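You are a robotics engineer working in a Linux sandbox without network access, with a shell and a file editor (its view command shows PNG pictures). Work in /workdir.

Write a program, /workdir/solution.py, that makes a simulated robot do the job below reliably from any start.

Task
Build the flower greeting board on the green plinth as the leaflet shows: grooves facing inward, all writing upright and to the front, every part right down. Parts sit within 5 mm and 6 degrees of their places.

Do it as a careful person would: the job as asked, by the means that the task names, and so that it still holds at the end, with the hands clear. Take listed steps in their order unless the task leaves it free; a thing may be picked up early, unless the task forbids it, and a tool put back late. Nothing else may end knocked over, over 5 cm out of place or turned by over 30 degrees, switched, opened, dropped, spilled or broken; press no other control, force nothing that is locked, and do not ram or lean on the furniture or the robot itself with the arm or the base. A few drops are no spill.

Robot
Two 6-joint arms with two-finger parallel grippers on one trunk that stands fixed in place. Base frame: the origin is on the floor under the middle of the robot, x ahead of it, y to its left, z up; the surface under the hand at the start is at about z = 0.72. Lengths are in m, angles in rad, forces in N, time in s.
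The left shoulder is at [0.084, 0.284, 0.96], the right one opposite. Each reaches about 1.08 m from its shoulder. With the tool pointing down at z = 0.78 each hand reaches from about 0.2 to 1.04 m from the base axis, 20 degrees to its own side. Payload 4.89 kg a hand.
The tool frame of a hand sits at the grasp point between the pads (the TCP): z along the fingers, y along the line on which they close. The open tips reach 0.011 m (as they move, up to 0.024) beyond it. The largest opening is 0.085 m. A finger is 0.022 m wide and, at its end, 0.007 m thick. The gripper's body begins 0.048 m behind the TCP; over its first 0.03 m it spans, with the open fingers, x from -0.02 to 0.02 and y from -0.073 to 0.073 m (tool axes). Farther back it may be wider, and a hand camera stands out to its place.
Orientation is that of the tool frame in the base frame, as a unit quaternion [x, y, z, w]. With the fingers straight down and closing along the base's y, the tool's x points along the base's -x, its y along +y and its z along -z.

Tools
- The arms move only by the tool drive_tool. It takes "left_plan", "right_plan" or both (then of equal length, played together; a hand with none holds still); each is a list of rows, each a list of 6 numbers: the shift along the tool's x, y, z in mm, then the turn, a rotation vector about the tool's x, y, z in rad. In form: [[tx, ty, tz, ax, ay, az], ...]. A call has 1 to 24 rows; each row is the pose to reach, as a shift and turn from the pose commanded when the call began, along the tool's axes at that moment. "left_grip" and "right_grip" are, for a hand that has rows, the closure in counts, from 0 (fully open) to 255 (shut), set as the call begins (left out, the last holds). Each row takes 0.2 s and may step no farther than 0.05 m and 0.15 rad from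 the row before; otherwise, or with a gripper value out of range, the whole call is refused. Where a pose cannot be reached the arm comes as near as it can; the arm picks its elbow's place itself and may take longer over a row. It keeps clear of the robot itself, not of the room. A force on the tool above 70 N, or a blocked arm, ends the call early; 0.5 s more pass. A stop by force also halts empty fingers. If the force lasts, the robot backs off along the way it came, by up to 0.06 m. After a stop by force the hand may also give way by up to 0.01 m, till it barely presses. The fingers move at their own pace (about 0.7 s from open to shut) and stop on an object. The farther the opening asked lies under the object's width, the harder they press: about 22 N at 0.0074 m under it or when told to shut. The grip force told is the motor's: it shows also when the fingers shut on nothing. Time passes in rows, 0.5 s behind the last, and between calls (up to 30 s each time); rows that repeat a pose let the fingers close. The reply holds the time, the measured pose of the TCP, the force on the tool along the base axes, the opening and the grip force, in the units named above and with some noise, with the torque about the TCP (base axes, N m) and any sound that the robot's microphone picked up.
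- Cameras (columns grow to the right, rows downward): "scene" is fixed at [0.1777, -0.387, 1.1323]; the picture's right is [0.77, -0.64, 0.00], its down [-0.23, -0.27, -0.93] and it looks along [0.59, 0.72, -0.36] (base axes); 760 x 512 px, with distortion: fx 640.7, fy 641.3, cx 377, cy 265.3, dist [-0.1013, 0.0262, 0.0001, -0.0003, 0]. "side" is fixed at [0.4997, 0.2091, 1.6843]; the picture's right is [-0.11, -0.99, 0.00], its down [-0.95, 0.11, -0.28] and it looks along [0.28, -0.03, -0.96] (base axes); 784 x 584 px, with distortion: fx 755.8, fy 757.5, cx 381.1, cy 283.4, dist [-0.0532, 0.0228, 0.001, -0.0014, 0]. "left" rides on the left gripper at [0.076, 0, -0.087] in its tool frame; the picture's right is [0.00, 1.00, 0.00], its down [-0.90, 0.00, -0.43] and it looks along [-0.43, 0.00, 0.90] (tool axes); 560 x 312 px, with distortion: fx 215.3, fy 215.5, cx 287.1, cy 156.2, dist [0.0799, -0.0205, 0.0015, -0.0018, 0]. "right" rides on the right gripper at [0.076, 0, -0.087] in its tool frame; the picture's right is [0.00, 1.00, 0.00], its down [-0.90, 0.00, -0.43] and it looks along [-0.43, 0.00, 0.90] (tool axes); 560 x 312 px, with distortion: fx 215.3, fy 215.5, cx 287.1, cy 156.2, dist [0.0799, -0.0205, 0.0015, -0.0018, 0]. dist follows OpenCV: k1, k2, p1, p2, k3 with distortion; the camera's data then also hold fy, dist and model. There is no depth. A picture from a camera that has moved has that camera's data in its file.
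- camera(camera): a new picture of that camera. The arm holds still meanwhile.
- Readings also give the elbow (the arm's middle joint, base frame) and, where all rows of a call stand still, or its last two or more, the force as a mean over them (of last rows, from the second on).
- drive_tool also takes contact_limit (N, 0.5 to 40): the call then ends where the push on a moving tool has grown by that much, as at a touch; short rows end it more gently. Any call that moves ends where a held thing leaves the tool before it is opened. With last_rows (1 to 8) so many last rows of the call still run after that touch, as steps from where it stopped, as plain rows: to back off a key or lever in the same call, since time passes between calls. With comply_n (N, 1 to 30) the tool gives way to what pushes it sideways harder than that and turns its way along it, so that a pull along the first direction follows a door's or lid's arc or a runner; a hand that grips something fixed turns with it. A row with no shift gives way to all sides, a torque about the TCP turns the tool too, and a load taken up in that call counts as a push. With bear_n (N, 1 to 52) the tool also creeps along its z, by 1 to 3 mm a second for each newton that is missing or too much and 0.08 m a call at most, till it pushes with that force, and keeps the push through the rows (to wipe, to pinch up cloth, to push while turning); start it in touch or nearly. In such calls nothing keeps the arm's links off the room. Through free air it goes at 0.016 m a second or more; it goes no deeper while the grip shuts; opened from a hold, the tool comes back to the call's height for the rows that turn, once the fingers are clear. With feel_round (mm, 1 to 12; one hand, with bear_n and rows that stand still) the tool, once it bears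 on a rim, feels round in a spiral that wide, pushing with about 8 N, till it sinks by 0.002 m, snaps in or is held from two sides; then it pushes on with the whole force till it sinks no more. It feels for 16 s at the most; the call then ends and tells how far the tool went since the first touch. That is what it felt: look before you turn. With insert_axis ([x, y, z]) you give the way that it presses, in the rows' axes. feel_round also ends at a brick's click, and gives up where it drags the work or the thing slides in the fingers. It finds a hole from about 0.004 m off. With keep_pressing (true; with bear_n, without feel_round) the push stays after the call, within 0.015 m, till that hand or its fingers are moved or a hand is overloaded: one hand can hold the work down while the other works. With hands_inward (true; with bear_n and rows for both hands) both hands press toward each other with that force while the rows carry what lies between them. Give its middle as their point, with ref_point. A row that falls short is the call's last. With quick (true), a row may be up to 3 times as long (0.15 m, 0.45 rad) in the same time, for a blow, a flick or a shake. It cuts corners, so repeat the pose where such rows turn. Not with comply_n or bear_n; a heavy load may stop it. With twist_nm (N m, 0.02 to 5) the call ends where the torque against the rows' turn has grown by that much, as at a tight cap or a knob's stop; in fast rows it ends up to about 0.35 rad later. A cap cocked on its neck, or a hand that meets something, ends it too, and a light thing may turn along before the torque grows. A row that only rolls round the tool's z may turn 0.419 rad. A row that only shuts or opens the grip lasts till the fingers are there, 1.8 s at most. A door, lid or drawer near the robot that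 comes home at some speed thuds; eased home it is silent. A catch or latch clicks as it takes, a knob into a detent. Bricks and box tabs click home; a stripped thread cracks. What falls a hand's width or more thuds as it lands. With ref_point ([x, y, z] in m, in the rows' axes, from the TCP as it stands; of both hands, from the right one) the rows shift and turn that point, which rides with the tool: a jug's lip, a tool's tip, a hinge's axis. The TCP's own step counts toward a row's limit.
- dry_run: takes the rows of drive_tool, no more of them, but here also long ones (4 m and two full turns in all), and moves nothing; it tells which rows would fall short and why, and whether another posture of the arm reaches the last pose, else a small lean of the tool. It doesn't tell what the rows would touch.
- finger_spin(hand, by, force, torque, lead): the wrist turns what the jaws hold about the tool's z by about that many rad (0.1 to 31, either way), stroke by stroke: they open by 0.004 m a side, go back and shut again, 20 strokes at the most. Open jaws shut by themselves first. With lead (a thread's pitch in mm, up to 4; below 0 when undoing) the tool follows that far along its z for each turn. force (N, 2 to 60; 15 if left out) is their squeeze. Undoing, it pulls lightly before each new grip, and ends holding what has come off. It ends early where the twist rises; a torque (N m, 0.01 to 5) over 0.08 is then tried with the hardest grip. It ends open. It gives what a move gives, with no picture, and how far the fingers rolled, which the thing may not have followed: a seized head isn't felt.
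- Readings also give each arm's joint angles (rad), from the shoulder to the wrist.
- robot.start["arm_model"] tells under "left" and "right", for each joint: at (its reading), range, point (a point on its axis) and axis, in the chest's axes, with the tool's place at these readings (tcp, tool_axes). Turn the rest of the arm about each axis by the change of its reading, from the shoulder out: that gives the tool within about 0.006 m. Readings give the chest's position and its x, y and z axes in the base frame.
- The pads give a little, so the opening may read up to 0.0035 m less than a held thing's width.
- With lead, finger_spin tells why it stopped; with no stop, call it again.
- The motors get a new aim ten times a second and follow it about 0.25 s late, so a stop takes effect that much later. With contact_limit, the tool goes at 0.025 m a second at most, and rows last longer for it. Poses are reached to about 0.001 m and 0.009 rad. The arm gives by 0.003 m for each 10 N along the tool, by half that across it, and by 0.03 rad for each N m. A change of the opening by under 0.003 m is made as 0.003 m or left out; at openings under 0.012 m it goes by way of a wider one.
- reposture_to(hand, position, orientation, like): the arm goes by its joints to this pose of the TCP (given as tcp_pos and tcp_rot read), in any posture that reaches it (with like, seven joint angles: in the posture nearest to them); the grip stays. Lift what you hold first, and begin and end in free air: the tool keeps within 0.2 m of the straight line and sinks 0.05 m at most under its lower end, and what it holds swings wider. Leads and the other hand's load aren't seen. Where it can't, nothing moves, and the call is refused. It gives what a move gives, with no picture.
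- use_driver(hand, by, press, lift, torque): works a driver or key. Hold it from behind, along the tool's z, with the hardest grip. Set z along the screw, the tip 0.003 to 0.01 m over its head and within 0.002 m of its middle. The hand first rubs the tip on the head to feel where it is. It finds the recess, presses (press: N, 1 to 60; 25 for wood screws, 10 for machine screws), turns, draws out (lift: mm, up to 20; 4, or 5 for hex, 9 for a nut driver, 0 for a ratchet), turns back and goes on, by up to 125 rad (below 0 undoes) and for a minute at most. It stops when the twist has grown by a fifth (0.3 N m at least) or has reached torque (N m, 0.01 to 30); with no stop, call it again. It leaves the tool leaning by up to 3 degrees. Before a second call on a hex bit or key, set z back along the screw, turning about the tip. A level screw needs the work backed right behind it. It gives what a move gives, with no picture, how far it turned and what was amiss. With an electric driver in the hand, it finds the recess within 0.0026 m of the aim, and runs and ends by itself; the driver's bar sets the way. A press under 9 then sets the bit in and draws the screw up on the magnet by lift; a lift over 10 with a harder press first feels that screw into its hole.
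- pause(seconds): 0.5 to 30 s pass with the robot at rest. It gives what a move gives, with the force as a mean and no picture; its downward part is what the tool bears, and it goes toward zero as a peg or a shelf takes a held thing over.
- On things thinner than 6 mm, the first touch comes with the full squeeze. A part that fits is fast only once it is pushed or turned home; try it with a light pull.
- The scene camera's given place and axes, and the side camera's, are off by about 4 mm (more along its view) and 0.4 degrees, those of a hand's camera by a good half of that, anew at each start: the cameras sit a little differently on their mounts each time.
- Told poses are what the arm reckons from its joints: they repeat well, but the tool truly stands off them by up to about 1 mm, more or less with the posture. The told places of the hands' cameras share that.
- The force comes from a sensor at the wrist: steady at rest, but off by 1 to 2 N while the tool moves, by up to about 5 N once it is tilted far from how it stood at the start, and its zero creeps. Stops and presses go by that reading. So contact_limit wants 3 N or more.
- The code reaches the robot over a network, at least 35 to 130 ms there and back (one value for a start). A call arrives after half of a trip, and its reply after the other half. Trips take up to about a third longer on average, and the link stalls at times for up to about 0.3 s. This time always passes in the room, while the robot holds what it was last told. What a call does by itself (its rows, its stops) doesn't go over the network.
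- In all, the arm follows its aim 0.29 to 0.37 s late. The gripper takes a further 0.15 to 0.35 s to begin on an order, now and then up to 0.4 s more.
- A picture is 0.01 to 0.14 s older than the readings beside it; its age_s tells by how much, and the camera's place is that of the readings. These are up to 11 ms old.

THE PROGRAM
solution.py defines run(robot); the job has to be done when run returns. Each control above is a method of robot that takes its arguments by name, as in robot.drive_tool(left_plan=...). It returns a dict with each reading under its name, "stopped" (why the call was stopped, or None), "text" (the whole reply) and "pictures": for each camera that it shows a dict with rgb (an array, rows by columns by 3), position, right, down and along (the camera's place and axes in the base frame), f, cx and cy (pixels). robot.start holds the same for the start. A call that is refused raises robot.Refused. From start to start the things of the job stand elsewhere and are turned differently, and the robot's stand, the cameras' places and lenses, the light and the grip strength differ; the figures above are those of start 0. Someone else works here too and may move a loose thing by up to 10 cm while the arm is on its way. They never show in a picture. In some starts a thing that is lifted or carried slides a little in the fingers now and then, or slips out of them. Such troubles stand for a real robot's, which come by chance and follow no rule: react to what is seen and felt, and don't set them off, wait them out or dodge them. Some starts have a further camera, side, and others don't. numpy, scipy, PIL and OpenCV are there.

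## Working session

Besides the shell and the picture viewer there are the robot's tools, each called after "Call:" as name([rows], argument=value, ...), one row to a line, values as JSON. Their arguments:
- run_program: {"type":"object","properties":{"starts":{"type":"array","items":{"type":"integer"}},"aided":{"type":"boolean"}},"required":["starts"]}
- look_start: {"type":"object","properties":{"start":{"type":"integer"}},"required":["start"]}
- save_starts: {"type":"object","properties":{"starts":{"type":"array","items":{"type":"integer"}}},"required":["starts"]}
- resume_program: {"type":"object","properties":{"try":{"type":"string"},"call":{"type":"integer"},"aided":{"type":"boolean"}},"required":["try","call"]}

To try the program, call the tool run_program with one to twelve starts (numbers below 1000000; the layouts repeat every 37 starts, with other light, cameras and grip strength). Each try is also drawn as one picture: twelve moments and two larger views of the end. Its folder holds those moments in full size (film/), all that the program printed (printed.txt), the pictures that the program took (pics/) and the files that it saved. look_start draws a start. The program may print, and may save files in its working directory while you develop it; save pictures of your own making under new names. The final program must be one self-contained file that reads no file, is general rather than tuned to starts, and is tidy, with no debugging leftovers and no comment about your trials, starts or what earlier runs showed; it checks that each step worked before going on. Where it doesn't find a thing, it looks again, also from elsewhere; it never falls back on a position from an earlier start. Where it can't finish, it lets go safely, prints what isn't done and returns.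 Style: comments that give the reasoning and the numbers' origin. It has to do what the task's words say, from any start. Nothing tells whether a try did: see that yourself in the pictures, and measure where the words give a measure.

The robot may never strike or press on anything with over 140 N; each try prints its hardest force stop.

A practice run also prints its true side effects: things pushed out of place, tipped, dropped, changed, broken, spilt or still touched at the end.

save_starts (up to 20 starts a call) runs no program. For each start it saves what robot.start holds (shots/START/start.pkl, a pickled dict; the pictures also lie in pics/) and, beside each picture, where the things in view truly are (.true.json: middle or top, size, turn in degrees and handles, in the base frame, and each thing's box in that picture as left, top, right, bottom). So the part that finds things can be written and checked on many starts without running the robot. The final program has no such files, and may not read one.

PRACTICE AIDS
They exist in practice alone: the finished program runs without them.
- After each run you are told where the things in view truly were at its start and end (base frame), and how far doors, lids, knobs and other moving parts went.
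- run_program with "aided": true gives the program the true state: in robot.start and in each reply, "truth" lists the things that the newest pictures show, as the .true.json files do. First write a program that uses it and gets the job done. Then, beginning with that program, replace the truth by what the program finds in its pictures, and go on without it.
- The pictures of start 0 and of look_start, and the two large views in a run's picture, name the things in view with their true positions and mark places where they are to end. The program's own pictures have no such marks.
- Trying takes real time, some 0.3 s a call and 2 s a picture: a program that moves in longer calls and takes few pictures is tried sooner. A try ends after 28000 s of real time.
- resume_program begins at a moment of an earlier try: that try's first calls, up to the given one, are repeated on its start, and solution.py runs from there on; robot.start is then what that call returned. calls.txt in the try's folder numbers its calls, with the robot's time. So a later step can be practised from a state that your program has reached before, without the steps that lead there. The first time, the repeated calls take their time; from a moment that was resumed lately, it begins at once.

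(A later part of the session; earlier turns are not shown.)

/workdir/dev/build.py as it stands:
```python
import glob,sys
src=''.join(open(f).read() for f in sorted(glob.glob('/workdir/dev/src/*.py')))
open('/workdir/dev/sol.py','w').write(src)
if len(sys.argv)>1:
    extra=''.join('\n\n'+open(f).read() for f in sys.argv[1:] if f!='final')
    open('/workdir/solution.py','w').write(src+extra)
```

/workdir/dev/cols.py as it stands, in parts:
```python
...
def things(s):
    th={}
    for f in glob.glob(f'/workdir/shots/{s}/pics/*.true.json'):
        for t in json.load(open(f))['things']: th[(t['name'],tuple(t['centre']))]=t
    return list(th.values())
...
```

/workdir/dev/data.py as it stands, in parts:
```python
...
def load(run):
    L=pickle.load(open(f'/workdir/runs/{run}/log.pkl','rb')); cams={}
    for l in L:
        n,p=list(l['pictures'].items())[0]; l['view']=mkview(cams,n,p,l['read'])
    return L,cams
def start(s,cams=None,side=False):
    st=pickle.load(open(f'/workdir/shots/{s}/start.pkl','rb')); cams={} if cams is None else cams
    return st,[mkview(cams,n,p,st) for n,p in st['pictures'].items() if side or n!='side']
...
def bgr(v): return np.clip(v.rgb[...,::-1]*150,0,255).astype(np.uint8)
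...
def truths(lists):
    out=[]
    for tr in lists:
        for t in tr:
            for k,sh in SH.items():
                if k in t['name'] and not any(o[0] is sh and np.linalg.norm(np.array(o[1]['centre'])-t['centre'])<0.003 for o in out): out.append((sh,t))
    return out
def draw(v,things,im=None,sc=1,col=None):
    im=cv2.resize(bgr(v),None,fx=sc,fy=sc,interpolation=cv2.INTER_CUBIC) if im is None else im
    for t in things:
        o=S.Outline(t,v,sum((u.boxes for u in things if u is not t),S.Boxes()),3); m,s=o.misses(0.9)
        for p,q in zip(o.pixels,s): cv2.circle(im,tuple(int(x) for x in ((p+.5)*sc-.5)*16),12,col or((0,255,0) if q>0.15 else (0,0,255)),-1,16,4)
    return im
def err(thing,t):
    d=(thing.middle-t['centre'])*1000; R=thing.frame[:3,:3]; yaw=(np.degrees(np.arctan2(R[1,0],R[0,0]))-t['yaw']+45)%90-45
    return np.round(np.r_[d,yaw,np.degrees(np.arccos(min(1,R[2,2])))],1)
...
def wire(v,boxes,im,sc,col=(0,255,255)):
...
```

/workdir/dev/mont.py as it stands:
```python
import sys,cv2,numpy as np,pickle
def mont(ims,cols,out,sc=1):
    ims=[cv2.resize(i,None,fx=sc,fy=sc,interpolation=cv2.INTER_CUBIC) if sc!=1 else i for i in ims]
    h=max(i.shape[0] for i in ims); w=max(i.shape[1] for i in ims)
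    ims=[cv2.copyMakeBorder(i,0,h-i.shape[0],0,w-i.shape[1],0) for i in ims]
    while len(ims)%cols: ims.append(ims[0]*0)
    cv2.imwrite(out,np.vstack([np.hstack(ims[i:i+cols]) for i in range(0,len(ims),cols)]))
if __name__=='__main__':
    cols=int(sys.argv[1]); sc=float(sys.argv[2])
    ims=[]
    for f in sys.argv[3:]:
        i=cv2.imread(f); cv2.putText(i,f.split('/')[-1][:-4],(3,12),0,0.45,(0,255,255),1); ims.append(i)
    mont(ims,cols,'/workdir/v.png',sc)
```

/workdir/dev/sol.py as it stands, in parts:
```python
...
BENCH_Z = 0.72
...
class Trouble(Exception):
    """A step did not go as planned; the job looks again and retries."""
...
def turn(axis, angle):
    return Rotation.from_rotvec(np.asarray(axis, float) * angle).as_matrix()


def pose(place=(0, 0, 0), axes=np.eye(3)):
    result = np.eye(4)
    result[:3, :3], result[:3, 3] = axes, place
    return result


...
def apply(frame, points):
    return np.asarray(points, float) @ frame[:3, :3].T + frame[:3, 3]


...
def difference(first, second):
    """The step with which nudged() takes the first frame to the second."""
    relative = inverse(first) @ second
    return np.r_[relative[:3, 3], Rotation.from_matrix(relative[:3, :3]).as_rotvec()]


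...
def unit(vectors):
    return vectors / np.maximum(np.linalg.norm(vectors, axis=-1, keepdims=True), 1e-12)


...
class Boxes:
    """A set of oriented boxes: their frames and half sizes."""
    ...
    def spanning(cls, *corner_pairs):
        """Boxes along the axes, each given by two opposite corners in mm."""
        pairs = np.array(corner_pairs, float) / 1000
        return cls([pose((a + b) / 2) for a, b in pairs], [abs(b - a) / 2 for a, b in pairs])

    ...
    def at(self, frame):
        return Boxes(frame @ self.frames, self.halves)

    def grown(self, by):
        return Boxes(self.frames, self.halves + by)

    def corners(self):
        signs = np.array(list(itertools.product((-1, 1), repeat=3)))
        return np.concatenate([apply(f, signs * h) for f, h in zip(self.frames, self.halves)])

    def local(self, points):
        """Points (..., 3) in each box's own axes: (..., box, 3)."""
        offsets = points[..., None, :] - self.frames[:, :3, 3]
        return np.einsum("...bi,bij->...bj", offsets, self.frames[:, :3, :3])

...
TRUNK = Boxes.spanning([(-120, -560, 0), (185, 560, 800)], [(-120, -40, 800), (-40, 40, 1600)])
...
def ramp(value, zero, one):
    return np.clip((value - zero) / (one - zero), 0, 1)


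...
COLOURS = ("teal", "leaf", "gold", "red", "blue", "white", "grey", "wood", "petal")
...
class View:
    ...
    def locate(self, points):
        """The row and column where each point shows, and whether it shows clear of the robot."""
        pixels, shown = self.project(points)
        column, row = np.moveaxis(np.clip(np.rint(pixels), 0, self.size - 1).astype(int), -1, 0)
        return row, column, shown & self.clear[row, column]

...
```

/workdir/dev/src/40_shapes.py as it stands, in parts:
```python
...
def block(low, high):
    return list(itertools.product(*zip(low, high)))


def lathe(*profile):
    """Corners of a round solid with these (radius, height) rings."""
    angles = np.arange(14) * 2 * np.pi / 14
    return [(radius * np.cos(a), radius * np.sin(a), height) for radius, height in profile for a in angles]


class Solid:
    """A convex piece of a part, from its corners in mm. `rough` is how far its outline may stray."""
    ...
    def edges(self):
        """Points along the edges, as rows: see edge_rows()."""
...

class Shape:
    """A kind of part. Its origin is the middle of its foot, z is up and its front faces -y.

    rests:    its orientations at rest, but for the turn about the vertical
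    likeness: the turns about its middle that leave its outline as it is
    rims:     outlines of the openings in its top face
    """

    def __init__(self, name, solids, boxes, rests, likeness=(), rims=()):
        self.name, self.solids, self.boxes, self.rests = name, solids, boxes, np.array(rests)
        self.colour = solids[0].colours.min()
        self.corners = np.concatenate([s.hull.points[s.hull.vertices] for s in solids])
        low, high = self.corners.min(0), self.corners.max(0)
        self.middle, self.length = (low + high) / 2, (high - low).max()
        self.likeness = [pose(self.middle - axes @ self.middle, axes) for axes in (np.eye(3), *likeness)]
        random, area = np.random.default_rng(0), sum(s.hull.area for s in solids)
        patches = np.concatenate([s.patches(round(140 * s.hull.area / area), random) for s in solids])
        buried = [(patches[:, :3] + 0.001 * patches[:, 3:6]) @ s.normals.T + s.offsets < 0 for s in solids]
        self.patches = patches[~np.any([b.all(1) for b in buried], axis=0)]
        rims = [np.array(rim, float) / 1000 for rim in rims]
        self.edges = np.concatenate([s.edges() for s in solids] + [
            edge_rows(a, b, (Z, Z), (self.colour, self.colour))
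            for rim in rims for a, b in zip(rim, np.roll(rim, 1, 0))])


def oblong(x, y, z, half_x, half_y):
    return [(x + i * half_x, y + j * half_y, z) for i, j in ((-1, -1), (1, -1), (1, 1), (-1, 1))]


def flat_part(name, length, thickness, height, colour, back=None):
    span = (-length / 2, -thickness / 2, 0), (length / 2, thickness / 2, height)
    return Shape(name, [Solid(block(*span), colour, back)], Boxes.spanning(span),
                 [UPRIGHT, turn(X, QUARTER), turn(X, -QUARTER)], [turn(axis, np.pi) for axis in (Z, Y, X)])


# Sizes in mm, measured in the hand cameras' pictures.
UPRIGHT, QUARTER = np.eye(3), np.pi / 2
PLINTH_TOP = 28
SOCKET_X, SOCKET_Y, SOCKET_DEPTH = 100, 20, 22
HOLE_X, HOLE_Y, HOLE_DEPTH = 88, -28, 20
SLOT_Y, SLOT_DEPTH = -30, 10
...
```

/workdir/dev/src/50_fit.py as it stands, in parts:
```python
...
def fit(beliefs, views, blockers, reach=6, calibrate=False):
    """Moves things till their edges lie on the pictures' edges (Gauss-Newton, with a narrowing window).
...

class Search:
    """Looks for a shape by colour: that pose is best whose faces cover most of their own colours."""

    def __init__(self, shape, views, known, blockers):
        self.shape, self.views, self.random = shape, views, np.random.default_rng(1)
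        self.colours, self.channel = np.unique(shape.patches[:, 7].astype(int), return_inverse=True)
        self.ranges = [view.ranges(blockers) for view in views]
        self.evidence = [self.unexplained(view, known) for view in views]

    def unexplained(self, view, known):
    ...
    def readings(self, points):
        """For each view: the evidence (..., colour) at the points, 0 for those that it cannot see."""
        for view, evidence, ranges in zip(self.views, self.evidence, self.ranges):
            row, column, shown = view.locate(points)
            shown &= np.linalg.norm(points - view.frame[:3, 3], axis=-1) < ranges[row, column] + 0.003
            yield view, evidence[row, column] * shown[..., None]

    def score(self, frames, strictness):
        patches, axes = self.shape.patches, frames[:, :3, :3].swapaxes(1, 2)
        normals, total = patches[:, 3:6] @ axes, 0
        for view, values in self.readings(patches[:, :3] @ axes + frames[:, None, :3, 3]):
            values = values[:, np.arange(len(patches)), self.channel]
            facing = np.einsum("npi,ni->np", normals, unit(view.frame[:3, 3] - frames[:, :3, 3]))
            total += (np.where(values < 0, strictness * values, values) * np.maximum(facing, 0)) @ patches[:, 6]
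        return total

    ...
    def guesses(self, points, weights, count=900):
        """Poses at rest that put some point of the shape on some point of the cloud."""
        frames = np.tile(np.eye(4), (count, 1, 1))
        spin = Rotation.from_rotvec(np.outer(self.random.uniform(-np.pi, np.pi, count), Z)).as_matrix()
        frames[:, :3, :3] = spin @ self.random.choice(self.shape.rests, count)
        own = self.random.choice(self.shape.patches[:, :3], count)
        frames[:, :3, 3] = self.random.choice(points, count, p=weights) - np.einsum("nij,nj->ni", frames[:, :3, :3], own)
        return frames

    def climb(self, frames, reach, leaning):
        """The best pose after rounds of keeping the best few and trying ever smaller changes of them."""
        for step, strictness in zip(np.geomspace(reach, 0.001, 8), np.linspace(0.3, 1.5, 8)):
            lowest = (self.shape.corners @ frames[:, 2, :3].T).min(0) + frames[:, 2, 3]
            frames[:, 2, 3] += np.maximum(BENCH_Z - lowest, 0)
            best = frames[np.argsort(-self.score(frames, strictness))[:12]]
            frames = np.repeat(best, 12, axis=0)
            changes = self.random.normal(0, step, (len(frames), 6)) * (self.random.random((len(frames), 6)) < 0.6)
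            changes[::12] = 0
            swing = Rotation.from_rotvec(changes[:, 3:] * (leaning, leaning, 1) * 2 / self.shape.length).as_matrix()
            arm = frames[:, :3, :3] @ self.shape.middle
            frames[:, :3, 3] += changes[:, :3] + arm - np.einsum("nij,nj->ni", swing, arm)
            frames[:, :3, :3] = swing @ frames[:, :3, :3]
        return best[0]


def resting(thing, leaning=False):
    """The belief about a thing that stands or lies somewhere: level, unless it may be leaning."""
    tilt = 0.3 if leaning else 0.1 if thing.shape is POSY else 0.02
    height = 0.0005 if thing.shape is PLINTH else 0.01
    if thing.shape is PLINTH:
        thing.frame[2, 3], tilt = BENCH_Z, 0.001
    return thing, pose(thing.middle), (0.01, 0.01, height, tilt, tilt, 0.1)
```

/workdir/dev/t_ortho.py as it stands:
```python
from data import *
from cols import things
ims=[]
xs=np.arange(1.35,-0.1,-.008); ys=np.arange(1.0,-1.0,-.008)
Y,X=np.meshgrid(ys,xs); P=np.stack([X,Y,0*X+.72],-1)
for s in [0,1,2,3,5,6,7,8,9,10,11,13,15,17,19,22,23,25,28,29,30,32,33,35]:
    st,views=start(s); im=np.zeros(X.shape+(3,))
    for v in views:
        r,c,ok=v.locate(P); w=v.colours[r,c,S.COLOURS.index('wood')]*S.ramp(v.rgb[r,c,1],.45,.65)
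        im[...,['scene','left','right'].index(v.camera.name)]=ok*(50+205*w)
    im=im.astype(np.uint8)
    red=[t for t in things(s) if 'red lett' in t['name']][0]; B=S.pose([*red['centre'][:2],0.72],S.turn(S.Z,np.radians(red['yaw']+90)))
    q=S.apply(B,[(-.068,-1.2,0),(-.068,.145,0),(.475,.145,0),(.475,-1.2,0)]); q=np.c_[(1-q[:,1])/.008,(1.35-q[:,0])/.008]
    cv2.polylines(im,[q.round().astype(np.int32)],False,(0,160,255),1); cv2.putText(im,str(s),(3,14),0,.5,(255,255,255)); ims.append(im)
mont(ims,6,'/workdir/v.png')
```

View /workdir/v.png

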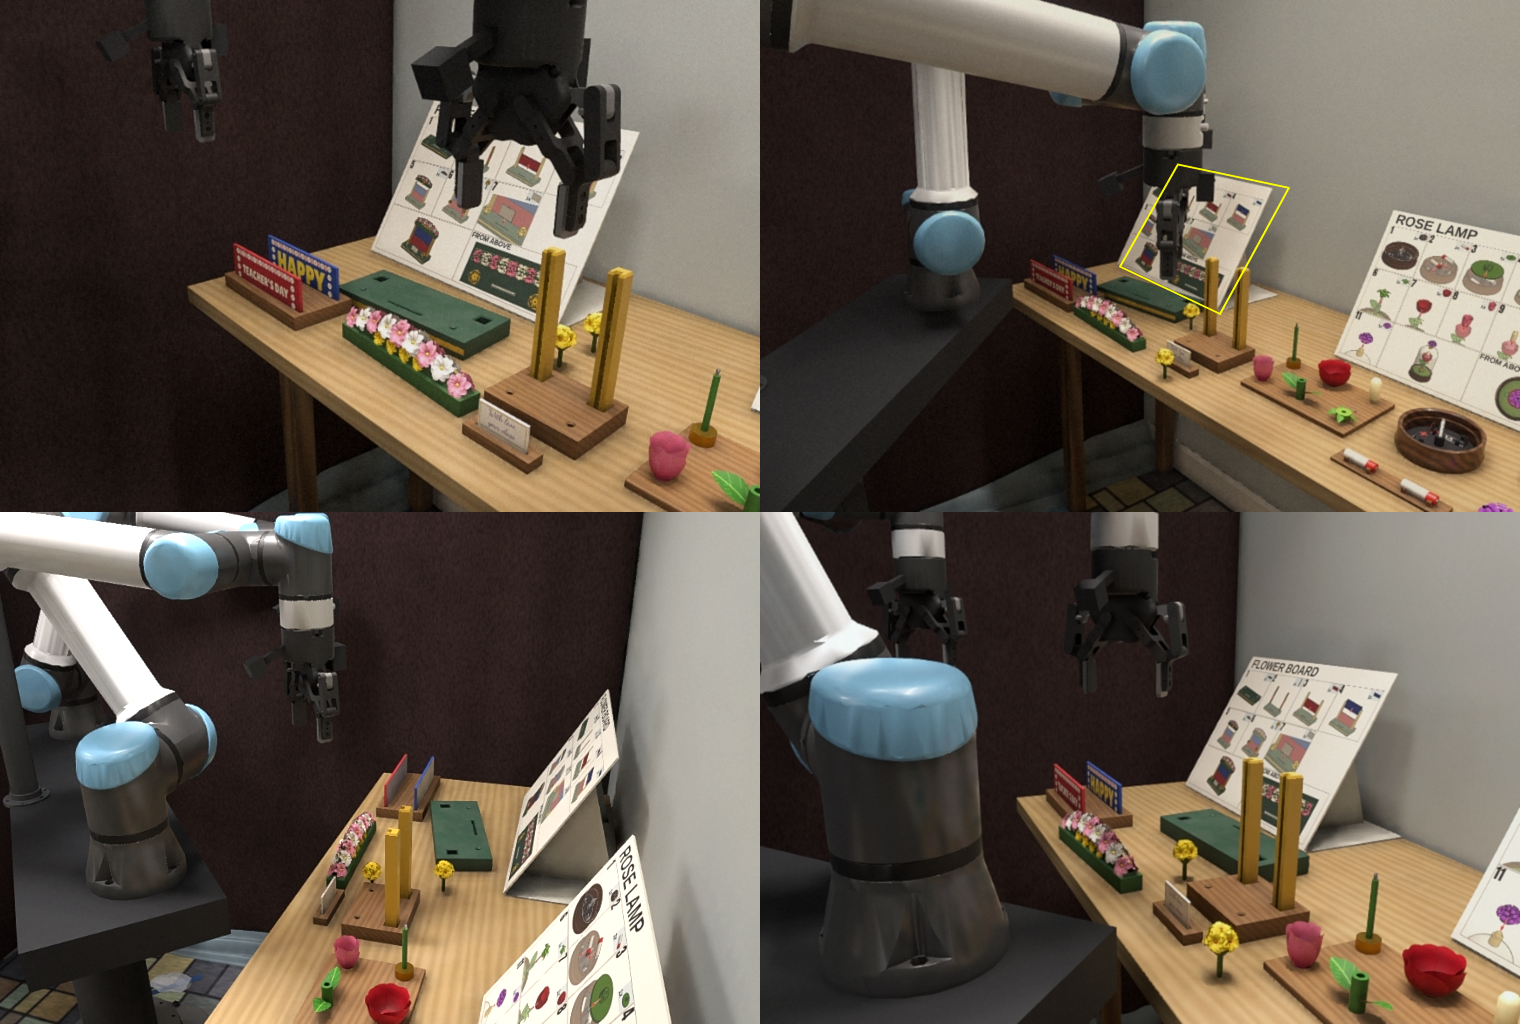

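```bash
cd /workdir/dev && python - <<'EOF'
p='src/40_shapes.py'; s=open(p).read()
a=s.index('class Shape:')
s=s[:a]+'''class Shape:
    """A kind of thing. Its origin is the middle of its foot, z is up and its front faces -y.

    rests:    its orientations at rest, but for the turn about the vertical
    likeness: the turns about its middle that leave its outline as it is
    hollows:  dark openings that tell those turns apart, as (middle, normal, step to the plain face)
    stand:    the wooden block that it stands in, in the kit
    """

    def __init__(self, name, solids, boxes, rests, likeness=(), hollows=(), stand=Boxes()):
        self.name, self.solids, self.boxes, self.stand = name, solids, boxes, stand
        self.rests, self.hollows = np.array(rests), np.array(hollows, float) / 1000
        self.corners = np.concatenate([s.hull.points[s.hull.vertices] for s in solids])
        low, high = self.corners.min(0), self.corners.max(0)
        self.middle, self.length = (low + high) / 2, (high - low).max()
        self.likeness = [self.about_middle(axes) for axes in (UPRIGHT, *likeness)]
        random, area = np.random.default_rng(0), sum(s.hull.area for s in solids)
        patches = np.concatenate([s.patches(round(140 * s.hull.area / area), random) for s in solids])
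        buried = [(patches[:, :3] + 0.001 * patches[:, 3:6]) @ s.normals.T + s.offsets < 0 for s in solids]
        self.patches = patches[~np.any([b.all(1) for b in buried], axis=0)]
        self.edges = np.concatenate([s.edges() for s in solids])
        self.colours = {COLOURS[int(colour)] for colour in self.patches[:, 7]}

    def about_middle(self, axes):
        return pose(self.middle - axes @ self.middle, axes)


def flat_part(name, length, thickness, height, stand, *colours):
    span = (-length / 2, -thickness / 2, 0), (length / 2, thickness / 2, height)
    return Shape(name, [Solid(block(*span), *colours)], Boxes.spanning(span),
                 [UPRIGHT, turn(X, QUARTER), turn(X, -QUARTER)], [turn(axis, np.pi) for axis in (Z, Y, X)],
                 stand=Boxes.spanning(stand))


# Sizes in mm, measured in the hand cameras' pictures.
UPRIGHT, QUARTER = np.eye(3), np.pi / 2
PLINTH_TOP = 28
SOCKET_X, SOCKET_Y, SOCKET_DEPTH = 100, 20, 22
HOLE_X, HOLE_Y, HOLE_DEPTH = 88, -28, 20
SLOT_Y, SLOT_DEPTH = -30, 10
POST_LENGTH, PANEL_HEIGHT, CROWN_DEPTH = 173, 66, 16
STAND_FLOOR = 0.006  # m; parts stand this far above the bench in their blocks, and in the plinth

PLINTH_SPAN = (-125, -50, 0), (125, 50, PLINTH_TOP)
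PLINTH = Shape("plinth", [Solid(block(*PLINTH_SPAN), "teal")], Boxes.spanning(PLINTH_SPAN),
               [UPRIGHT], [turn(Z, np.pi)],
               [((side * SOCKET_X + dx, SOCKET_Y + dy, PLINTH_TOP), Z, (0, 17, 0))
                for side in (-1, 1) for dx in (-5, 5) for dy in (-5, 5)]
               + [((x, SLOT_Y, PLINTH_TOP), Z, (0, 8, 0)) for x in range(-25, 26, 10)])
POST = Shape("post", [Solid(block((-9, -9, 3), (9, 9, POST_LENGTH - 3))
                            + block((-7.5, -7.5, 0), (7.5, 7.5, POST_LENGTH)), "gold")],
             Boxes.spanning([(-9, -9, 0), (9, 9, POST_LENGTH)]), [UPRIGHT, turn(X, QUARTER)],
             [turn(Z, quarters * QUARTER) for quarters in (1, 2, 3)],
             [((9, 0, z), X, (0, 6, 0)) for z in range(30, 170, 10)],
             Boxes.spanning([(-24, -24, -6), (76, 24, 20)]))
RED_PANEL = flat_part("red panel", 192, 5, PANEL_HEIGHT, [(-109, -23, -6), (109, 23, 14)], "red", "grey")
BLUE_PANEL = flat_part("blue panel", 192, 5, PANEL_HEIGHT, [(-109, -23, -6), (109, 23, 14)], "blue", "grey")
CARD = flat_part("name card", 64, 3, 40, [(-42, -14, -5), (42, 14, 9)], "white")
ARCH = [(x, side * half, z) for x in np.linspace(-116, 116, 9) for side in (-1, 1)
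        for half, z in ((14, 22), (15, 52 - 22 * (x / 116) ** 2), (6, 60 - 22 * (x / 116) ** 2))]
CROWN = Shape("crown", [Solid(ARCH, "petal", rough=0.002), Solid(block((-118, -16, 0), (118, 16, 22)), "leaf")],
              Boxes.spanning([(-118, -16, 0), (118, 16, 46)], [(-85, -16, 46), (85, 16, 62)]),
              [UPRIGHT, turn(X, QUARTER)])
CROWN.colours |= {"white", "gold"}
POSY = Shape("posy", [Solid(lathe((13, 32), (17, 37), (16.5, 45), (12, 52), (5, 55)), "gold", rough=0.001),
                      Solid(lathe((3, 25), (13, 32)), "leaf", rough=0.001),
                      Solid(lathe((1.8, 0), (3, 2.5), (3, 25)), "leaf")],
             Boxes.spanning([(-3, -3, 0), (3, 3, 28)], [(-16, -16, 28), (16, 16, 55)]),
             [turn(X, tilt) for tilt in (0, 0, 1.3, 1.6, 1.9, np.pi)])
# A leaflet is a sheet that leans back by 0.5 rad on a base plate.
SHEET = [(x, y + thickness, z) for x in (-210, 210) for y, z in ((0, 0), (147, 265)) for thickness in (0, 3)]
LEAFLET = Shape("leaflet", [Solid(SHEET, "white"), Solid(block((-210, 3, 0), (210, 193, 2)), "white")],
                Boxes([pose((0, 0.078, 0.131), turn(X, -0.506))], [(0.21, 0.004, 0.152)])
                + Boxes.spanning([(-210, 0, 0), (210, 193, 3)], [(-150, 70, 0), (150, 193, 120)]), [UPRIGHT])
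LEAFLET.colours |= {"grey", "petal"}


class Thing:
    """A part and where it is believed to be."""

    def __init__(self, shape, frame):
        self.shape, self.frame = shape, frame
        self.match = self.seen = 0.0  # set by fit(): the share of its outline found, and its length

    @property
    def middle(self):
        return apply(self.frame, self.shape.middle)

    @property
    def boxes(self):
        return self.shape.boxes.at(self.frame)

    @property
    def upright(self):
        return self.frame[2, 2] > 0.98
'''
open(p,'w').write(s)
p='src/50_fit.py'; s=open(p).read()
a=s.index('class Search:')
s=s[:a]
open(p,'w').write(s)
EOF
cat > src/60_room.py <<'EOF'


# ---------------------------------------------------------------------------------------- the room

BENCH_DEPTH = 0.543
SIDE_WALL = 0.083  # the wall's distance from the bench's left end; the back wall stands at its edge


def bench_corner(views):
    """The frame at the bench's front left corner (x along it, y into it), from where wood shows."""
    cell = 0.006
    along, into = np.meshgrid(np.arange(-1.1, 1.1, cell), np.arange(0.1, 1.1, cell))
    base = np.stack(np.meshgrid(np.arange(-0.2, 1.3, cell), np.arange(-1.1, 1.1, cell), [BENCH_Z]), -1)[:, :, 0]
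    wood = np.zeros(base.shape[:2])
    seen = np.zeros_like(wood)
    for view in views:
        row, column, shown = view.locate(base)
        lit = ramp(view.rgb[row, column, 1], 0.45, 0.65)  # the bench's edge and legs are darker
        wood += shown * view.colours[row, column, COLOURS.index("wood")] * lit
        seen += shown
    best = 0, None
    for heading in np.radians(np.arange(-70, 71)):
        frame = pose(Z * BENCH_Z, turn(Z, heading - QUARTER))
        places = (np.stack([along, into], -1) @ frame[:2, :2].T - base[0, 0, :2]) / cell
        share, known = (cv2.remap(m, places.astype(np.float32), None, cv2.INTER_LINEAR)
                        for m in (wood / np.maximum(seen, 1), 1.0 * (seen > 0)))
        # The front edge is the line with most wood just behind it and least just before it.
        rise = ((share[3:] - share[:-3]) * known[3:] * known[:-3]).sum(1)
        front = rise.argmax() + 2
        if rise.max() > best[0]:
            wood_from_there = (share - 0.25 * known)[front:front + 40, ::-1].sum(0).cumsum()[::-1]
            best = rise.max(), frame @ pose((along[0, wood_from_there.argmax()], into[front, 0], 0))
    if best[0] * cell < 0.2:
        raise Trouble("the bench's front edge is not in sight")
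    return best[1]


class Room:
    """Everything that the arms must keep clear of."""

    def __init__(self, bench):
        self.bench, self.things, self.clutter, self.stands = bench, [], Boxes(), Boxes()
        depth, wall = 1000 * BENCH_DEPTH, -1000 * SIDE_WALL
        self.top = Boxes.spanning([(0, 0, -700), (2500, depth, 0)]).at(bench)
        self.walls = Boxes.spanning([(wall - 300, -2000, -700), (wall, depth, 1500)],
                                    [(wall, depth, 0), (2500, depth + 300, 1500)]).at(bench)
        self.surveyed = 0.0  # how far along the bench all things are known

    def furnishings(self, *but):
        """The boxes of what stands on the bench."""
        return sum((thing.boxes for thing in self.things if thing not in but), self.stands)

    def obstacles(self, *but):
        # Where nothing is known yet, things may stand as high as a leaflet.
        unknown = Boxes.spanning([(1000 * self.surveyed, 0, 0), (2500, 1000 * BENCH_DEPTH, 270)]).at(self.bench)
        return self.furnishings(*but) + self.top + self.walls + TRUNK + self.clutter + unknown

    def scatter(self, count=250000):
        """Random points over the bench as far as the arms reach, most of them low."""
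        shares = np.random.default_rng(2).random((count, 3)) ** (1, 1, 2.5)
        return apply(self.bench, shares * (1.2, BENCH_DEPTH, 0.18) + (0, 0, 0.002))

    def note_clutter(self, views):
        """Boxes for other things: where two views show something unknown on the bench and none bare wood."""
        cell, heights = 0.012, np.arange(0.008, 0.2, 0.012)
        grid = np.stack(np.meshgrid(np.arange(0, 1.2, cell), np.arange(0, BENCH_DEPTH, cell), heights), -1)
        points, known = apply(self.bench, grid), self.furnishings().grown(0.008)
        filled, bare = np.zeros(grid.shape[:3], int), np.zeros(grid.shape[:3], bool)
        for view in views:
            other = ndimage.binary_opening(view.colours[..., COLOURS.index("wood")] < 0.3, np.ones((2, 2)))
            on_bench = view.ranges(self.top.grown((-0.01, -0.01, 0))) < view.ranges(known + self.walls)
            row, column, shown = view.locate(points)
            # Widened by half a cell (4 pixels from the survey's height), so that thin things count.
            filled += shown & ndimage.binary_dilation(other & on_bench & view.clear, iterations=4)[row, column]
            bare |= shown & on_bench[row, column] & ~ndimage.binary_dilation(other, iterations=4)[row, column]
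        standing = np.logical_and.accumulate(~bare, axis=2) & (filled >= 2)
        tops = (standing * (heights + cell / 2)).max(2)
        places = np.dstack([grid[:, :, 0, :2], tops / 2])[tops > 0]
        self.clutter = Boxes([pose(p) for p in places], [(cell / 2, cell / 2, p[2]) for p in places]).at(self.bench)


class Search:
    """Looks for a shape by colour: that pose is best whose faces cover most of their own colours."""

    def __init__(self, shape, views, room):
        self.shape, self.views, self.room, self.random = shape, views, room, np.random.default_rng(1)
        self.colours, self.channel = np.unique(shape.patches[:, 7].astype(int), return_inverse=True)
        self.blockers = room.furnishings()
        self.ranges = [view.ranges(self.blockers) for view in views]
        self.evidence = [self.unexplained(view) for view in views]

    def unexplained(self, view):
        """Evidence for each of the shape's colours, -1 to 1; at most 0 where something known has it."""
        layers = []
        for colour in self.colours:
            name, layer = COLOURS[colour], view.colours[..., colour]
            alike = sum((t.boxes for t in self.room.things if name in t.shape.colours), Boxes())
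            if name in ("red", "blue"):  # fill in the lettering
                layer = cv2.morphologyEx(layer, cv2.MORPH_CLOSE, np.ones((7, 7)))
            if name in LEAFLET.colours:
                alike += self.room.walls + TRUNK
            layers.append(np.minimum(2 * layer - 1, view.ranges(alike.grown(0.003)) > 8))
        return np.stack(layers, -1)

    def readings(self, points):
        """For each view: the evidence (..., colour) at the points, 0 for those that it cannot see."""
        for view, evidence, ranges in zip(self.views, self.evidence, self.ranges):
            row, column, shown = view.locate(points)
            shown &= np.linalg.norm(points - view.frame[:3, 3], axis=-1) < ranges[row, column] + 0.003
            yield view, evidence[row, column] * shown[..., None]

    def score(self, frames, strictness=1.5):
        """The area (summed over the views) that shows the right colour, less that which doesn't."""
        patches, axes = self.shape.patches, frames[:, :3, :3].swapaxes(1, 2)
        normals, total = patches[:, 3:6] @ axes, 0
        for view, values in self.readings(patches[:, :3] @ axes + frames[:, None, :3, 3]):
            values = values[:, np.arange(len(patches)), self.channel]
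            facing = np.einsum("npi,ni->np", normals, unit(view.frame[:3, 3] - frames[:, :3, 3]))
            total += (np.minimum(values, strictness * values * (values < 0) + 1 * (values >= 0))
                      * np.maximum(facing, 0)) @ patches[:, 6]
        return total

    def clouds(self):
        """Clusters of the points that the views agree to have one of the colours, the fullest first."""
        points = self.room.scatter()
        agreement = sum(np.minimum(values, 1.5 * values).max(-1) for _, values in self.readings(points))
        points, weights = points[agreement > 1.2][:6000], agreement[agreement > 1.2][:6000] ** 2
        while len(points) > 2:
            near = np.linalg.norm(points[:300, None] - points, axis=-1) < 0.55 * self.shape.length
            members = near[np.argmax(near @ weights)]
            yield points[members], weights[members] / weights[members].sum()
            points, weights = points[~members], weights[~members]

    def guesses(self, points, weights, count=900):
        """Poses at rest that put some point of the shape on some point of the cloud."""
        frames = np.tile(np.eye(4), (count, 1, 1))
        spins = self.random.uniform(-1, 1, count) * (0.3 if self.shape is LEAFLET else np.pi)  # it faces the front
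        frames[:, :3, :3] = (self.room.bench[:3, :3] @ Rotation.from_rotvec(np.outer(spins, Z)).as_matrix()
                             @ self.random.choice(self.shape.rests, count))
        own = np.einsum("nij,nj->ni", frames[:, :3, :3], self.random.choice(self.shape.patches[:, :3], count))
        frames[:, :3, 3] = self.random.choice(points, count, p=weights) - own
        return frames

    def settle(self, frames, leaning):
        """Sets each pose on the bench, or on the block beneath its middle, whichever is nearer."""
        lowest = (self.shape.corners @ frames[:, 2, :3].T).min(0) + frames[:, 2, 3]
        level = self.blockers.frames[:, 2, 2] > 0.98
        inside = (abs(self.blockers.local(frames[:, :3] @ np.r_[self.shape.middle, 1])) < self.blockers.halves)
        tops = np.where(inside[..., :2].all(-1) & level, self.blockers.frames[:, 2, 3] + self.blockers.halves[:, 2], 0)
        in_stand = len(self.shape.stand.frames) * (frames[:, 2, 2] > 0.98)
        floors = np.c_[BENCH_Z + STAND_FLOOR * in_stand, tops]
        floor = floors[np.arange(len(frames)), abs(floors - lowest[:, None]).argmin(1)]
        frames[:, 2, 3] += np.maximum(BENCH_Z - lowest, 0) if leaning else floor - lowest
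        return frames

    def climb(self, frames, leaning):
        """The best pose after rounds of keeping the best few and trying ever smaller changes of them."""
        for step, strictness in zip(np.geomspace(0.1 * self.shape.length, 0.001, 8), np.linspace(0.3, 1.5, 8)):
            best = frames[np.argsort(-self.score(self.settle(frames, leaning), strictness))[:12]]
            frames = np.repeat(best, 12, axis=0)
            changes = self.random.normal(0, step, (len(frames), 6)) * (self.random.random((len(frames), 6)) < 0.6)
            changes[::12] = 0
            swing = Rotation.from_rotvec(changes[:, 3:] * (leaning, leaning, 1) * 3 / self.shape.length).as_matrix()
            arm = frames[:, :3, :3] @ self.shape.middle
            frames[:, :3, 3] += changes[:, :3] + arm - np.einsum("nij,nj->ni", swing, arm)
            frames[:, :3, :3] = swing @ frames[:, :3, :3]
        return best[0]

    def candidates(self, leaning=False):
        """The fitted thing for each of the fullest clouds, those first whose outline shows best."""
        found = []
        for cloud in itertools.islice(self.clouds(), 5):
            thing = Thing(self.shape, self.climb(self.guesses(*cloud), leaning))
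            fit([resting(thing, leaning)], self.views, self.blockers + stand_of(thing))
            thing.score = self.score(thing.frame[None])[0]
            found.append(thing)
        return sorted(found, key=lambda thing: -thing.match)


def stand_of(thing):
    """The block that a thing stands in, if it is upright at the height for that."""
    return thing.shape.stand.at(thing.frame) if thing.upright and thing.frame[2, 3] < BENCH_Z + 0.012 else Boxes()


def resting(thing, leaning=False):
    """The belief about a thing that stands or lies somewhere: level, unless it may be leaning."""
    height, tilt = (0.01, 0.3) if leaning else (0.003, 0.03 if thing.upright or thing.shape is not POSY else 0.2)
    if thing.shape in (PLINTH, LEAFLET):
        height, tilt = 0.0005, 0.001
    return thing, pose(thing.middle), (0.01, 0.01, height, tilt, tilt, 0.15)
EOF
python build.py && cat > t_bench.py <<'EOF'
from data import *
from cols import things
import time
E=[];t0=time.time()
for s in range(37):
    st,views=start(s); B=S.bench_corner(views)
    red=[t for t in things(s) if 'red lett' in t['name']][0]; T=S.pose([*red['centre'][:2],0.72],S.turn(S.Z,np.radians(red['yaw'])))@S.pose((-.145,-.068,0))
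    E.append(S.difference(T,B)[[0,1,5]]*1000)
print(np.round(E).astype(int).T,(time.time()-t0)/37)
EOF
python t_bench.py
```

```text
[[   8    0    0    6   56  -18  250    6    6    4    0    6    2    0
     6    4    6    6    2    6    6    6  140   -8    2    0    6    0
     6   10    6    0    1    4  412   10    0]
 [   0    4    0    0   -2   -8    0   -6    0    3    1   -2    0    0
     0    4   -6   -6   -2   -2   -2   10   -2    0   -6   10   -6    0
     0    6    0    0   -8   -2  443    0   -2]
 [   0    0    0    0    0    0    0    0    0  -17    0    0    0    0
     0    0    0    0    0    0    0  -17    0    0    0    0    0    0
     0    0    0    0   17    0 -785    0    0]] 0.2983473249383875
```

```bash
cd /workdir/dev && sed -i 's/^for s in \[0,1.*/for s in [4,6,22,34]:/; s/\.008/.004/g; s/mont(ims,6/mont(ims,4/' t_ortho.py && python t_ortho.py && python - <<'EOF'
from data import *
a=cv2.imread('/workdir/v.png')[:,:,:]; a=cv2.resize(a,None,fx=.8,fy=.8)
ims=[]
for s,i in ((6,'scene'),(22,'left'),(34,'left'),(34,'scene')):
    st,views=start(s); v=[v for v in views if v.camera.name==i][0]; ims.append(cv2.resize(bgr(v),(400,260))); print(s,[(v.camera.name,(1/v.camera.gain).round(),v.camera.wood_pixels) for v in views])
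cv2.imwrite('/workdir/v.png',np.vstack([a,np.hstack(ims)]))
EOF
```

```text
6 [('scene', array([168., 168., 178.]), np.int64(40349)), ('right', array([166., 173., 190.]), np.int64(53306)), ('left', array([165., 176., 201.]), np.int64(56629))]
22 [('scene', array([141., 143., 150.]), np.int64(52198)), ('right', array([134., 146., 163.]), np.int64(66383)), ('left', array([158., 160., 169.]), np.int64(37882))]
34 [('scene', array([155., 166., 178.]), np.int64(54208)), ('right', array([146., 155., 171.]), np.int64(89362)), ('left', array([168., 174., 194.]), np.int64(32927))]
34 [('scene', array([155., 166., 178.]), np.int64(54208)), ('right', array([146., 155., 171.]), np.int64(89362)), ('left', array([168., 174., 194.]), np.int64(32927))]
```

View /workdir/v.png

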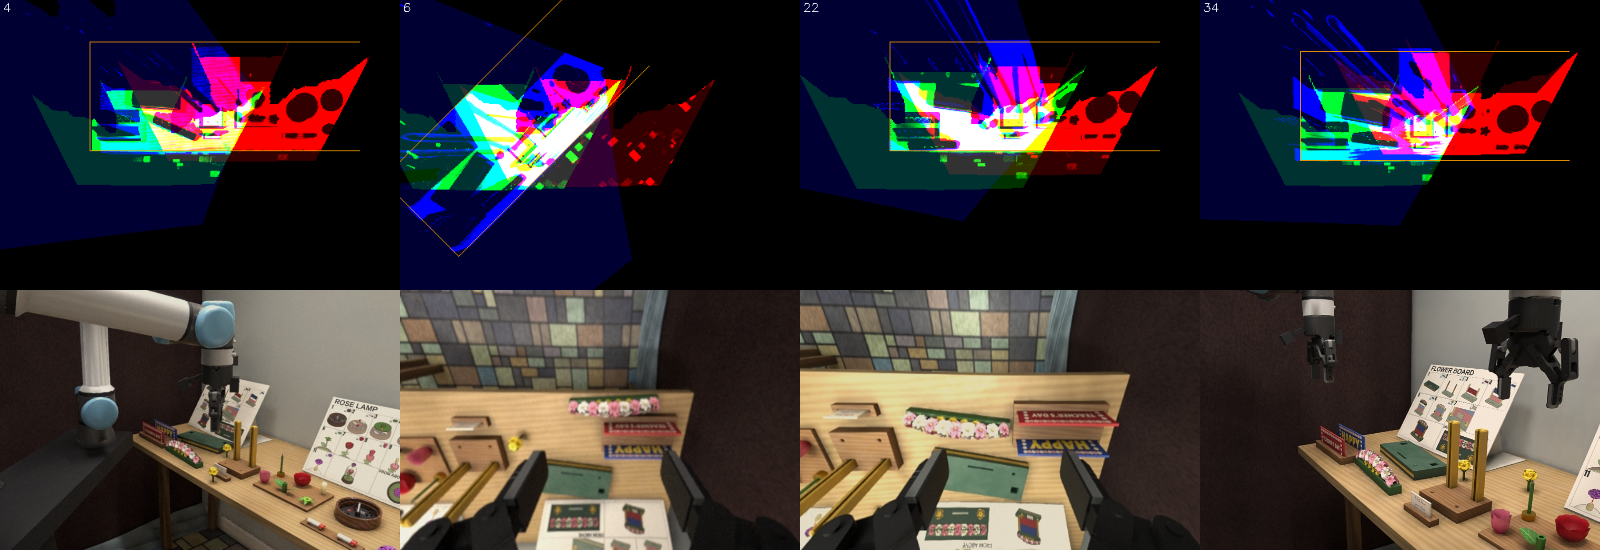

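```bash
cd /workdir/dev && python - <<'EOF'
p='src/60_room.py'; s=open(p).read()
a=s.index('def bench_corner'); b=s.index('class Room:')
s=s[:a]+'''def bench_corner(views):
    """The frame at the bench's front left corner (x along it, y into it), from where wood shows."""
    cell = 0.006
    base = np.stack(np.meshgrid(np.arange(-0.2, 1.3, cell), np.arange(-1.1, 1.1, cell), [BENCH_Z]), -1)[:, :, 0]
    maps = []
    for view in views:
        row, column, shown = view.locate(base)
        lit = ramp(view.rgb[row, column, 1], 0.25, 0.45)  # the bench's edge and legs are darker
        maps.append(np.dstack([view.colours[row, column, COLOURS.index("wood")] * lit * shown, shown]))
    along, into = np.meshgrid(np.arange(-1.1, 1.1, cell), np.arange(0.1, 1.1, cell))
    best = 0, None
    for heading in np.radians(np.arange(-70, 71)):
        frame = pose(Z * BENCH_Z, turn(Z, heading - QUARTER))
        places = ((np.dstack([along, into]) @ frame[:2, :2].T - base[0, 0, :2]) / cell).astype(np.float32)
        wood, seen = np.moveaxis([cv2.remap(m, places, None, cv2.INTER_LINEAR) for m in maps], -1, 0)
        # The front edge is the line with most wood just behind it and least just before it.
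        rise = ((wood[:, 3:] - wood[:, :-3]) * (seen[:, 3:] * seen[:, :-3] > 0.99)).sum((0, 2))
        front = rise.argmax() + 2
        if rise.max() > best[0]:
            wood_from_there = (wood - 0.15 * seen)[:, front:front + 40, ::-1].sum((0, 1)).cumsum()[::-1]
            best = rise.max(), frame @ pose((along[0, wood_from_there.argmax()], into[front, 0], 0))
    if best[0] * cell < 0.2:
        raise Trouble("the bench's front edge is not in sight")
    return best[1]


'''+s[b:]
open(p,'w').write(s)
EOF
python build.py && python t_bench.py
```

```text
[[-28   2  -6   0  14 -24 -14   0   0  -6 -42   0  -4  -6   0 -14   0  -6
  -22   2   0  -4  -4 -11  -4 -78   0   0   0   4   0  -6   1 -26 -23   7
   -6]
 [-12 -17   0  -6 -14  -8   0  -6   0  -5  -5  -2   0  -6   0  -8  -6  -6
   -8 -11  -2  -6  -8  -8 -36  -2  -6   0   0  -6   0   0 -14  -2   1  -8
   -8]
 [  0  17   0   0   0   0   0   0   0   0   0   0   0   0   0   0   0   0
    0  17   0   0   0  17   0   0   0   0   0   0   0   0  17   0 -35  17
    0]] 0.49461807431401433
```

```bash
cd /workdir/dev && python - <<'EOF'
p='src/60_room.py'; s=open(p).read()
s=s.replace('''            wood_from_there = (wood - 0.15 * seen)[:, front:front + 40, ::-1].sum((0, 1)).cumsum()[::-1]
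''','''            # The bench goes on leftwards while all views agree on some wood within 0.24 m of that edge.
            agreed = ((wood + 1 - seen).min(0) * seen.max(0))[front:front + 40].sum(0)
            wood_from_there = (ramp(agreed, 1, 4) - 0.3)[::-1].cumsum()[::-1]
''').replace("ramp(view.rgb[row, column, 1], 0.25, 0.45)","ramp(view.rgb[row, column, 1], 0.35, 0.55)")
open(p,'w').write(s)
EOF
python build.py && python t_bench.py; cat > t_search.py <<'EOF'
from data import *
import time
np.set_printoptions(suppress=True,linewidth=170)
for s in map(int,sys.argv[1:]):
    L,cams=load(f'006_start{s}'); L=[l for l in L if l['tag'] in('high','bench')]
    views=[l['view'] for l in L if l['tag']=='bench']
    T=truths([l['truth'] for l in L]); red=[t for sh,t in T if sh is S.RED_PANEL][0]
    B=S.pose([*red['centre'][:2],0.72],S.turn(S.Z,np.radians(red['yaw'])))@S.pose((-.145,-.068,0))
    room=S.Room(S.bench_corner([l['view'] for l in L])); print(s,'bench',(S.difference(B,room.bench)[[0,1,5]]*1000).round())
    for sh in (S.LEAFLET,S.LEAFLET,S.PLINTH,S.POST,S.POST,S.RED_PANEL,S.BLUE_PANEL,S.CROWN,S.POSY,S.POSY,S.CARD):
        t0=time.time(); c=S.Search(sh,views,room).candidates()
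        if not c: print(sh.name,'none'); continue
        best=c[0]; 
        if sh is S.PLINTH: S.fit([S.resting(best)],views,room.furnishings(),calibrate=True)
        room.things.append(best); room.stands+=S.stand_of(best)
        if sh is S.LEAFLET: e=S.difference(B,best.frame)[[0,1,5]].round(3)
        else: e=err(best,min([t for q,t in T if q is sh],key=lambda t:np.linalg.norm(best.middle-t['centre'])))
        print('  ',sh.name,e,'%.2f %d %.1f'%(best.match,best.seen,best.score*1e3),'|',' '.join('%.2f/%d/%.1f'%(t.match,t.seen,t.score*1e3) for t in c[1:]),'%.1fs'%(time.time()-t0))
    room.note_clutter(views); print(len(room.clutter.frames))
    mont([wire(v,room.clutter,draw(v,room.things,sc=1.5),1.5,(255,0,255)) for v in views[1:]],2,'/workdir/v.png')
EOF
python t_search.py 4
```

```text
[[  -4    2    0    0   34  -30  -26   12    0  -24  -96    0   -4   12
    54 -128   18    0  -28    2  -30    2   -4   -5   -4    0   18  -12
     0   -2    0    0    1    4    1    7    0]
 [  -6  -17    0   -6  -17   -8    0   -6    0   -5    1   -2    0   -6
     0   -2   -6   -6   -8  -11   -2   -6   -8   -8   -6   -2   -6    0
     0   -6    0    0  -14   -2    0   -8   -8]
 [   0   17    0    0   17    0    0    0    0    0    0    0    0    0
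     0    0    0    0    0   17    0    0    0   17    0    0    0    0
     0    0    0    0   17    0  -35   17    0]] 0.4708639415534767
4 bench [ 8. -2.  0.]
   leaflet [0.275 0.334 0.01 ] 0.93 537 196.7 | 0.93/537/199.9 0.93/538/201.3 0.89/345/80.8 0.31/386/120.8 1.6s
   leaflet [0.965 0.338 0.001] 0.90 344 80.8 | 0.89/345/80.8 0.89/348/72.5 0.56/311/62.3 0.00/120/0.0 1.6s
   plinth [-0.7 -6.4  0.4 -0.3  0. ] 0.75 636 69.4 | 0.72/634/69.9 0.72/637/64.0 0.71/637/65.0 0.00/0/-0.4 1.6s
   post [-2.5 -4.4  0.8 10.7  0.2] 0.79 223 3.4 | 0.70/183/1.6 0.62/221/2.0 0.23/143/-3.9 0.00/0/0.1 1.5s
   post [-1.4 -5.4  0.5  8.8  0.5] 0.73 165 1.8 | 0.72/166/2.0 0.72/166/2.0 0.00/0/0.0 0.00/0/0.0 1.4s
   red panel [  46.9 -908.5    0.    12.4    0.5] 0.37 10 1.4 | 0.05/134/-2.6 0.02/110/-2.8 0.00/0/0.0 0.00/0/0.0 1.7s
   blue panel [-1.2 -4.2  0.8 -0.2  0.4] 0.97 329 -0.7 | 0.27/18/0.3 0.00/0/0.5 1.5s
   crown [ 323.6 -585.7  -15.1  -10.5   90. ] 0.34 29 0.1 | 0.15/361/-19.4 0.00/2/0.0 0.00/0/0.0 0.00/0/0.0 1.5s
   posy [ -3.5  -5.4   1.5 -42.4   0.1] 0.68 123 2.4 | 0.68/128/3.1 0.67/128/3.1 0.40/73/-0.3 0.28/93/-0.9 1.3s
   posy [ -3.7  -6.8   1.1 -35.9   0.4] 0.68 128 3.1 | 0.67/129/3.1 0.67/128/3.0 0.53/79/-0.8 0.30/94/-0.9 1.3s
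   name card [-3.4 -5.1  1.8 -0.1  0.4] 0.77 79 0.3 | 0.33/106/-1.2 0.28/127/-0.6 0.27/118/-1.1 0.27/111/-1.2 1.4s
165
```

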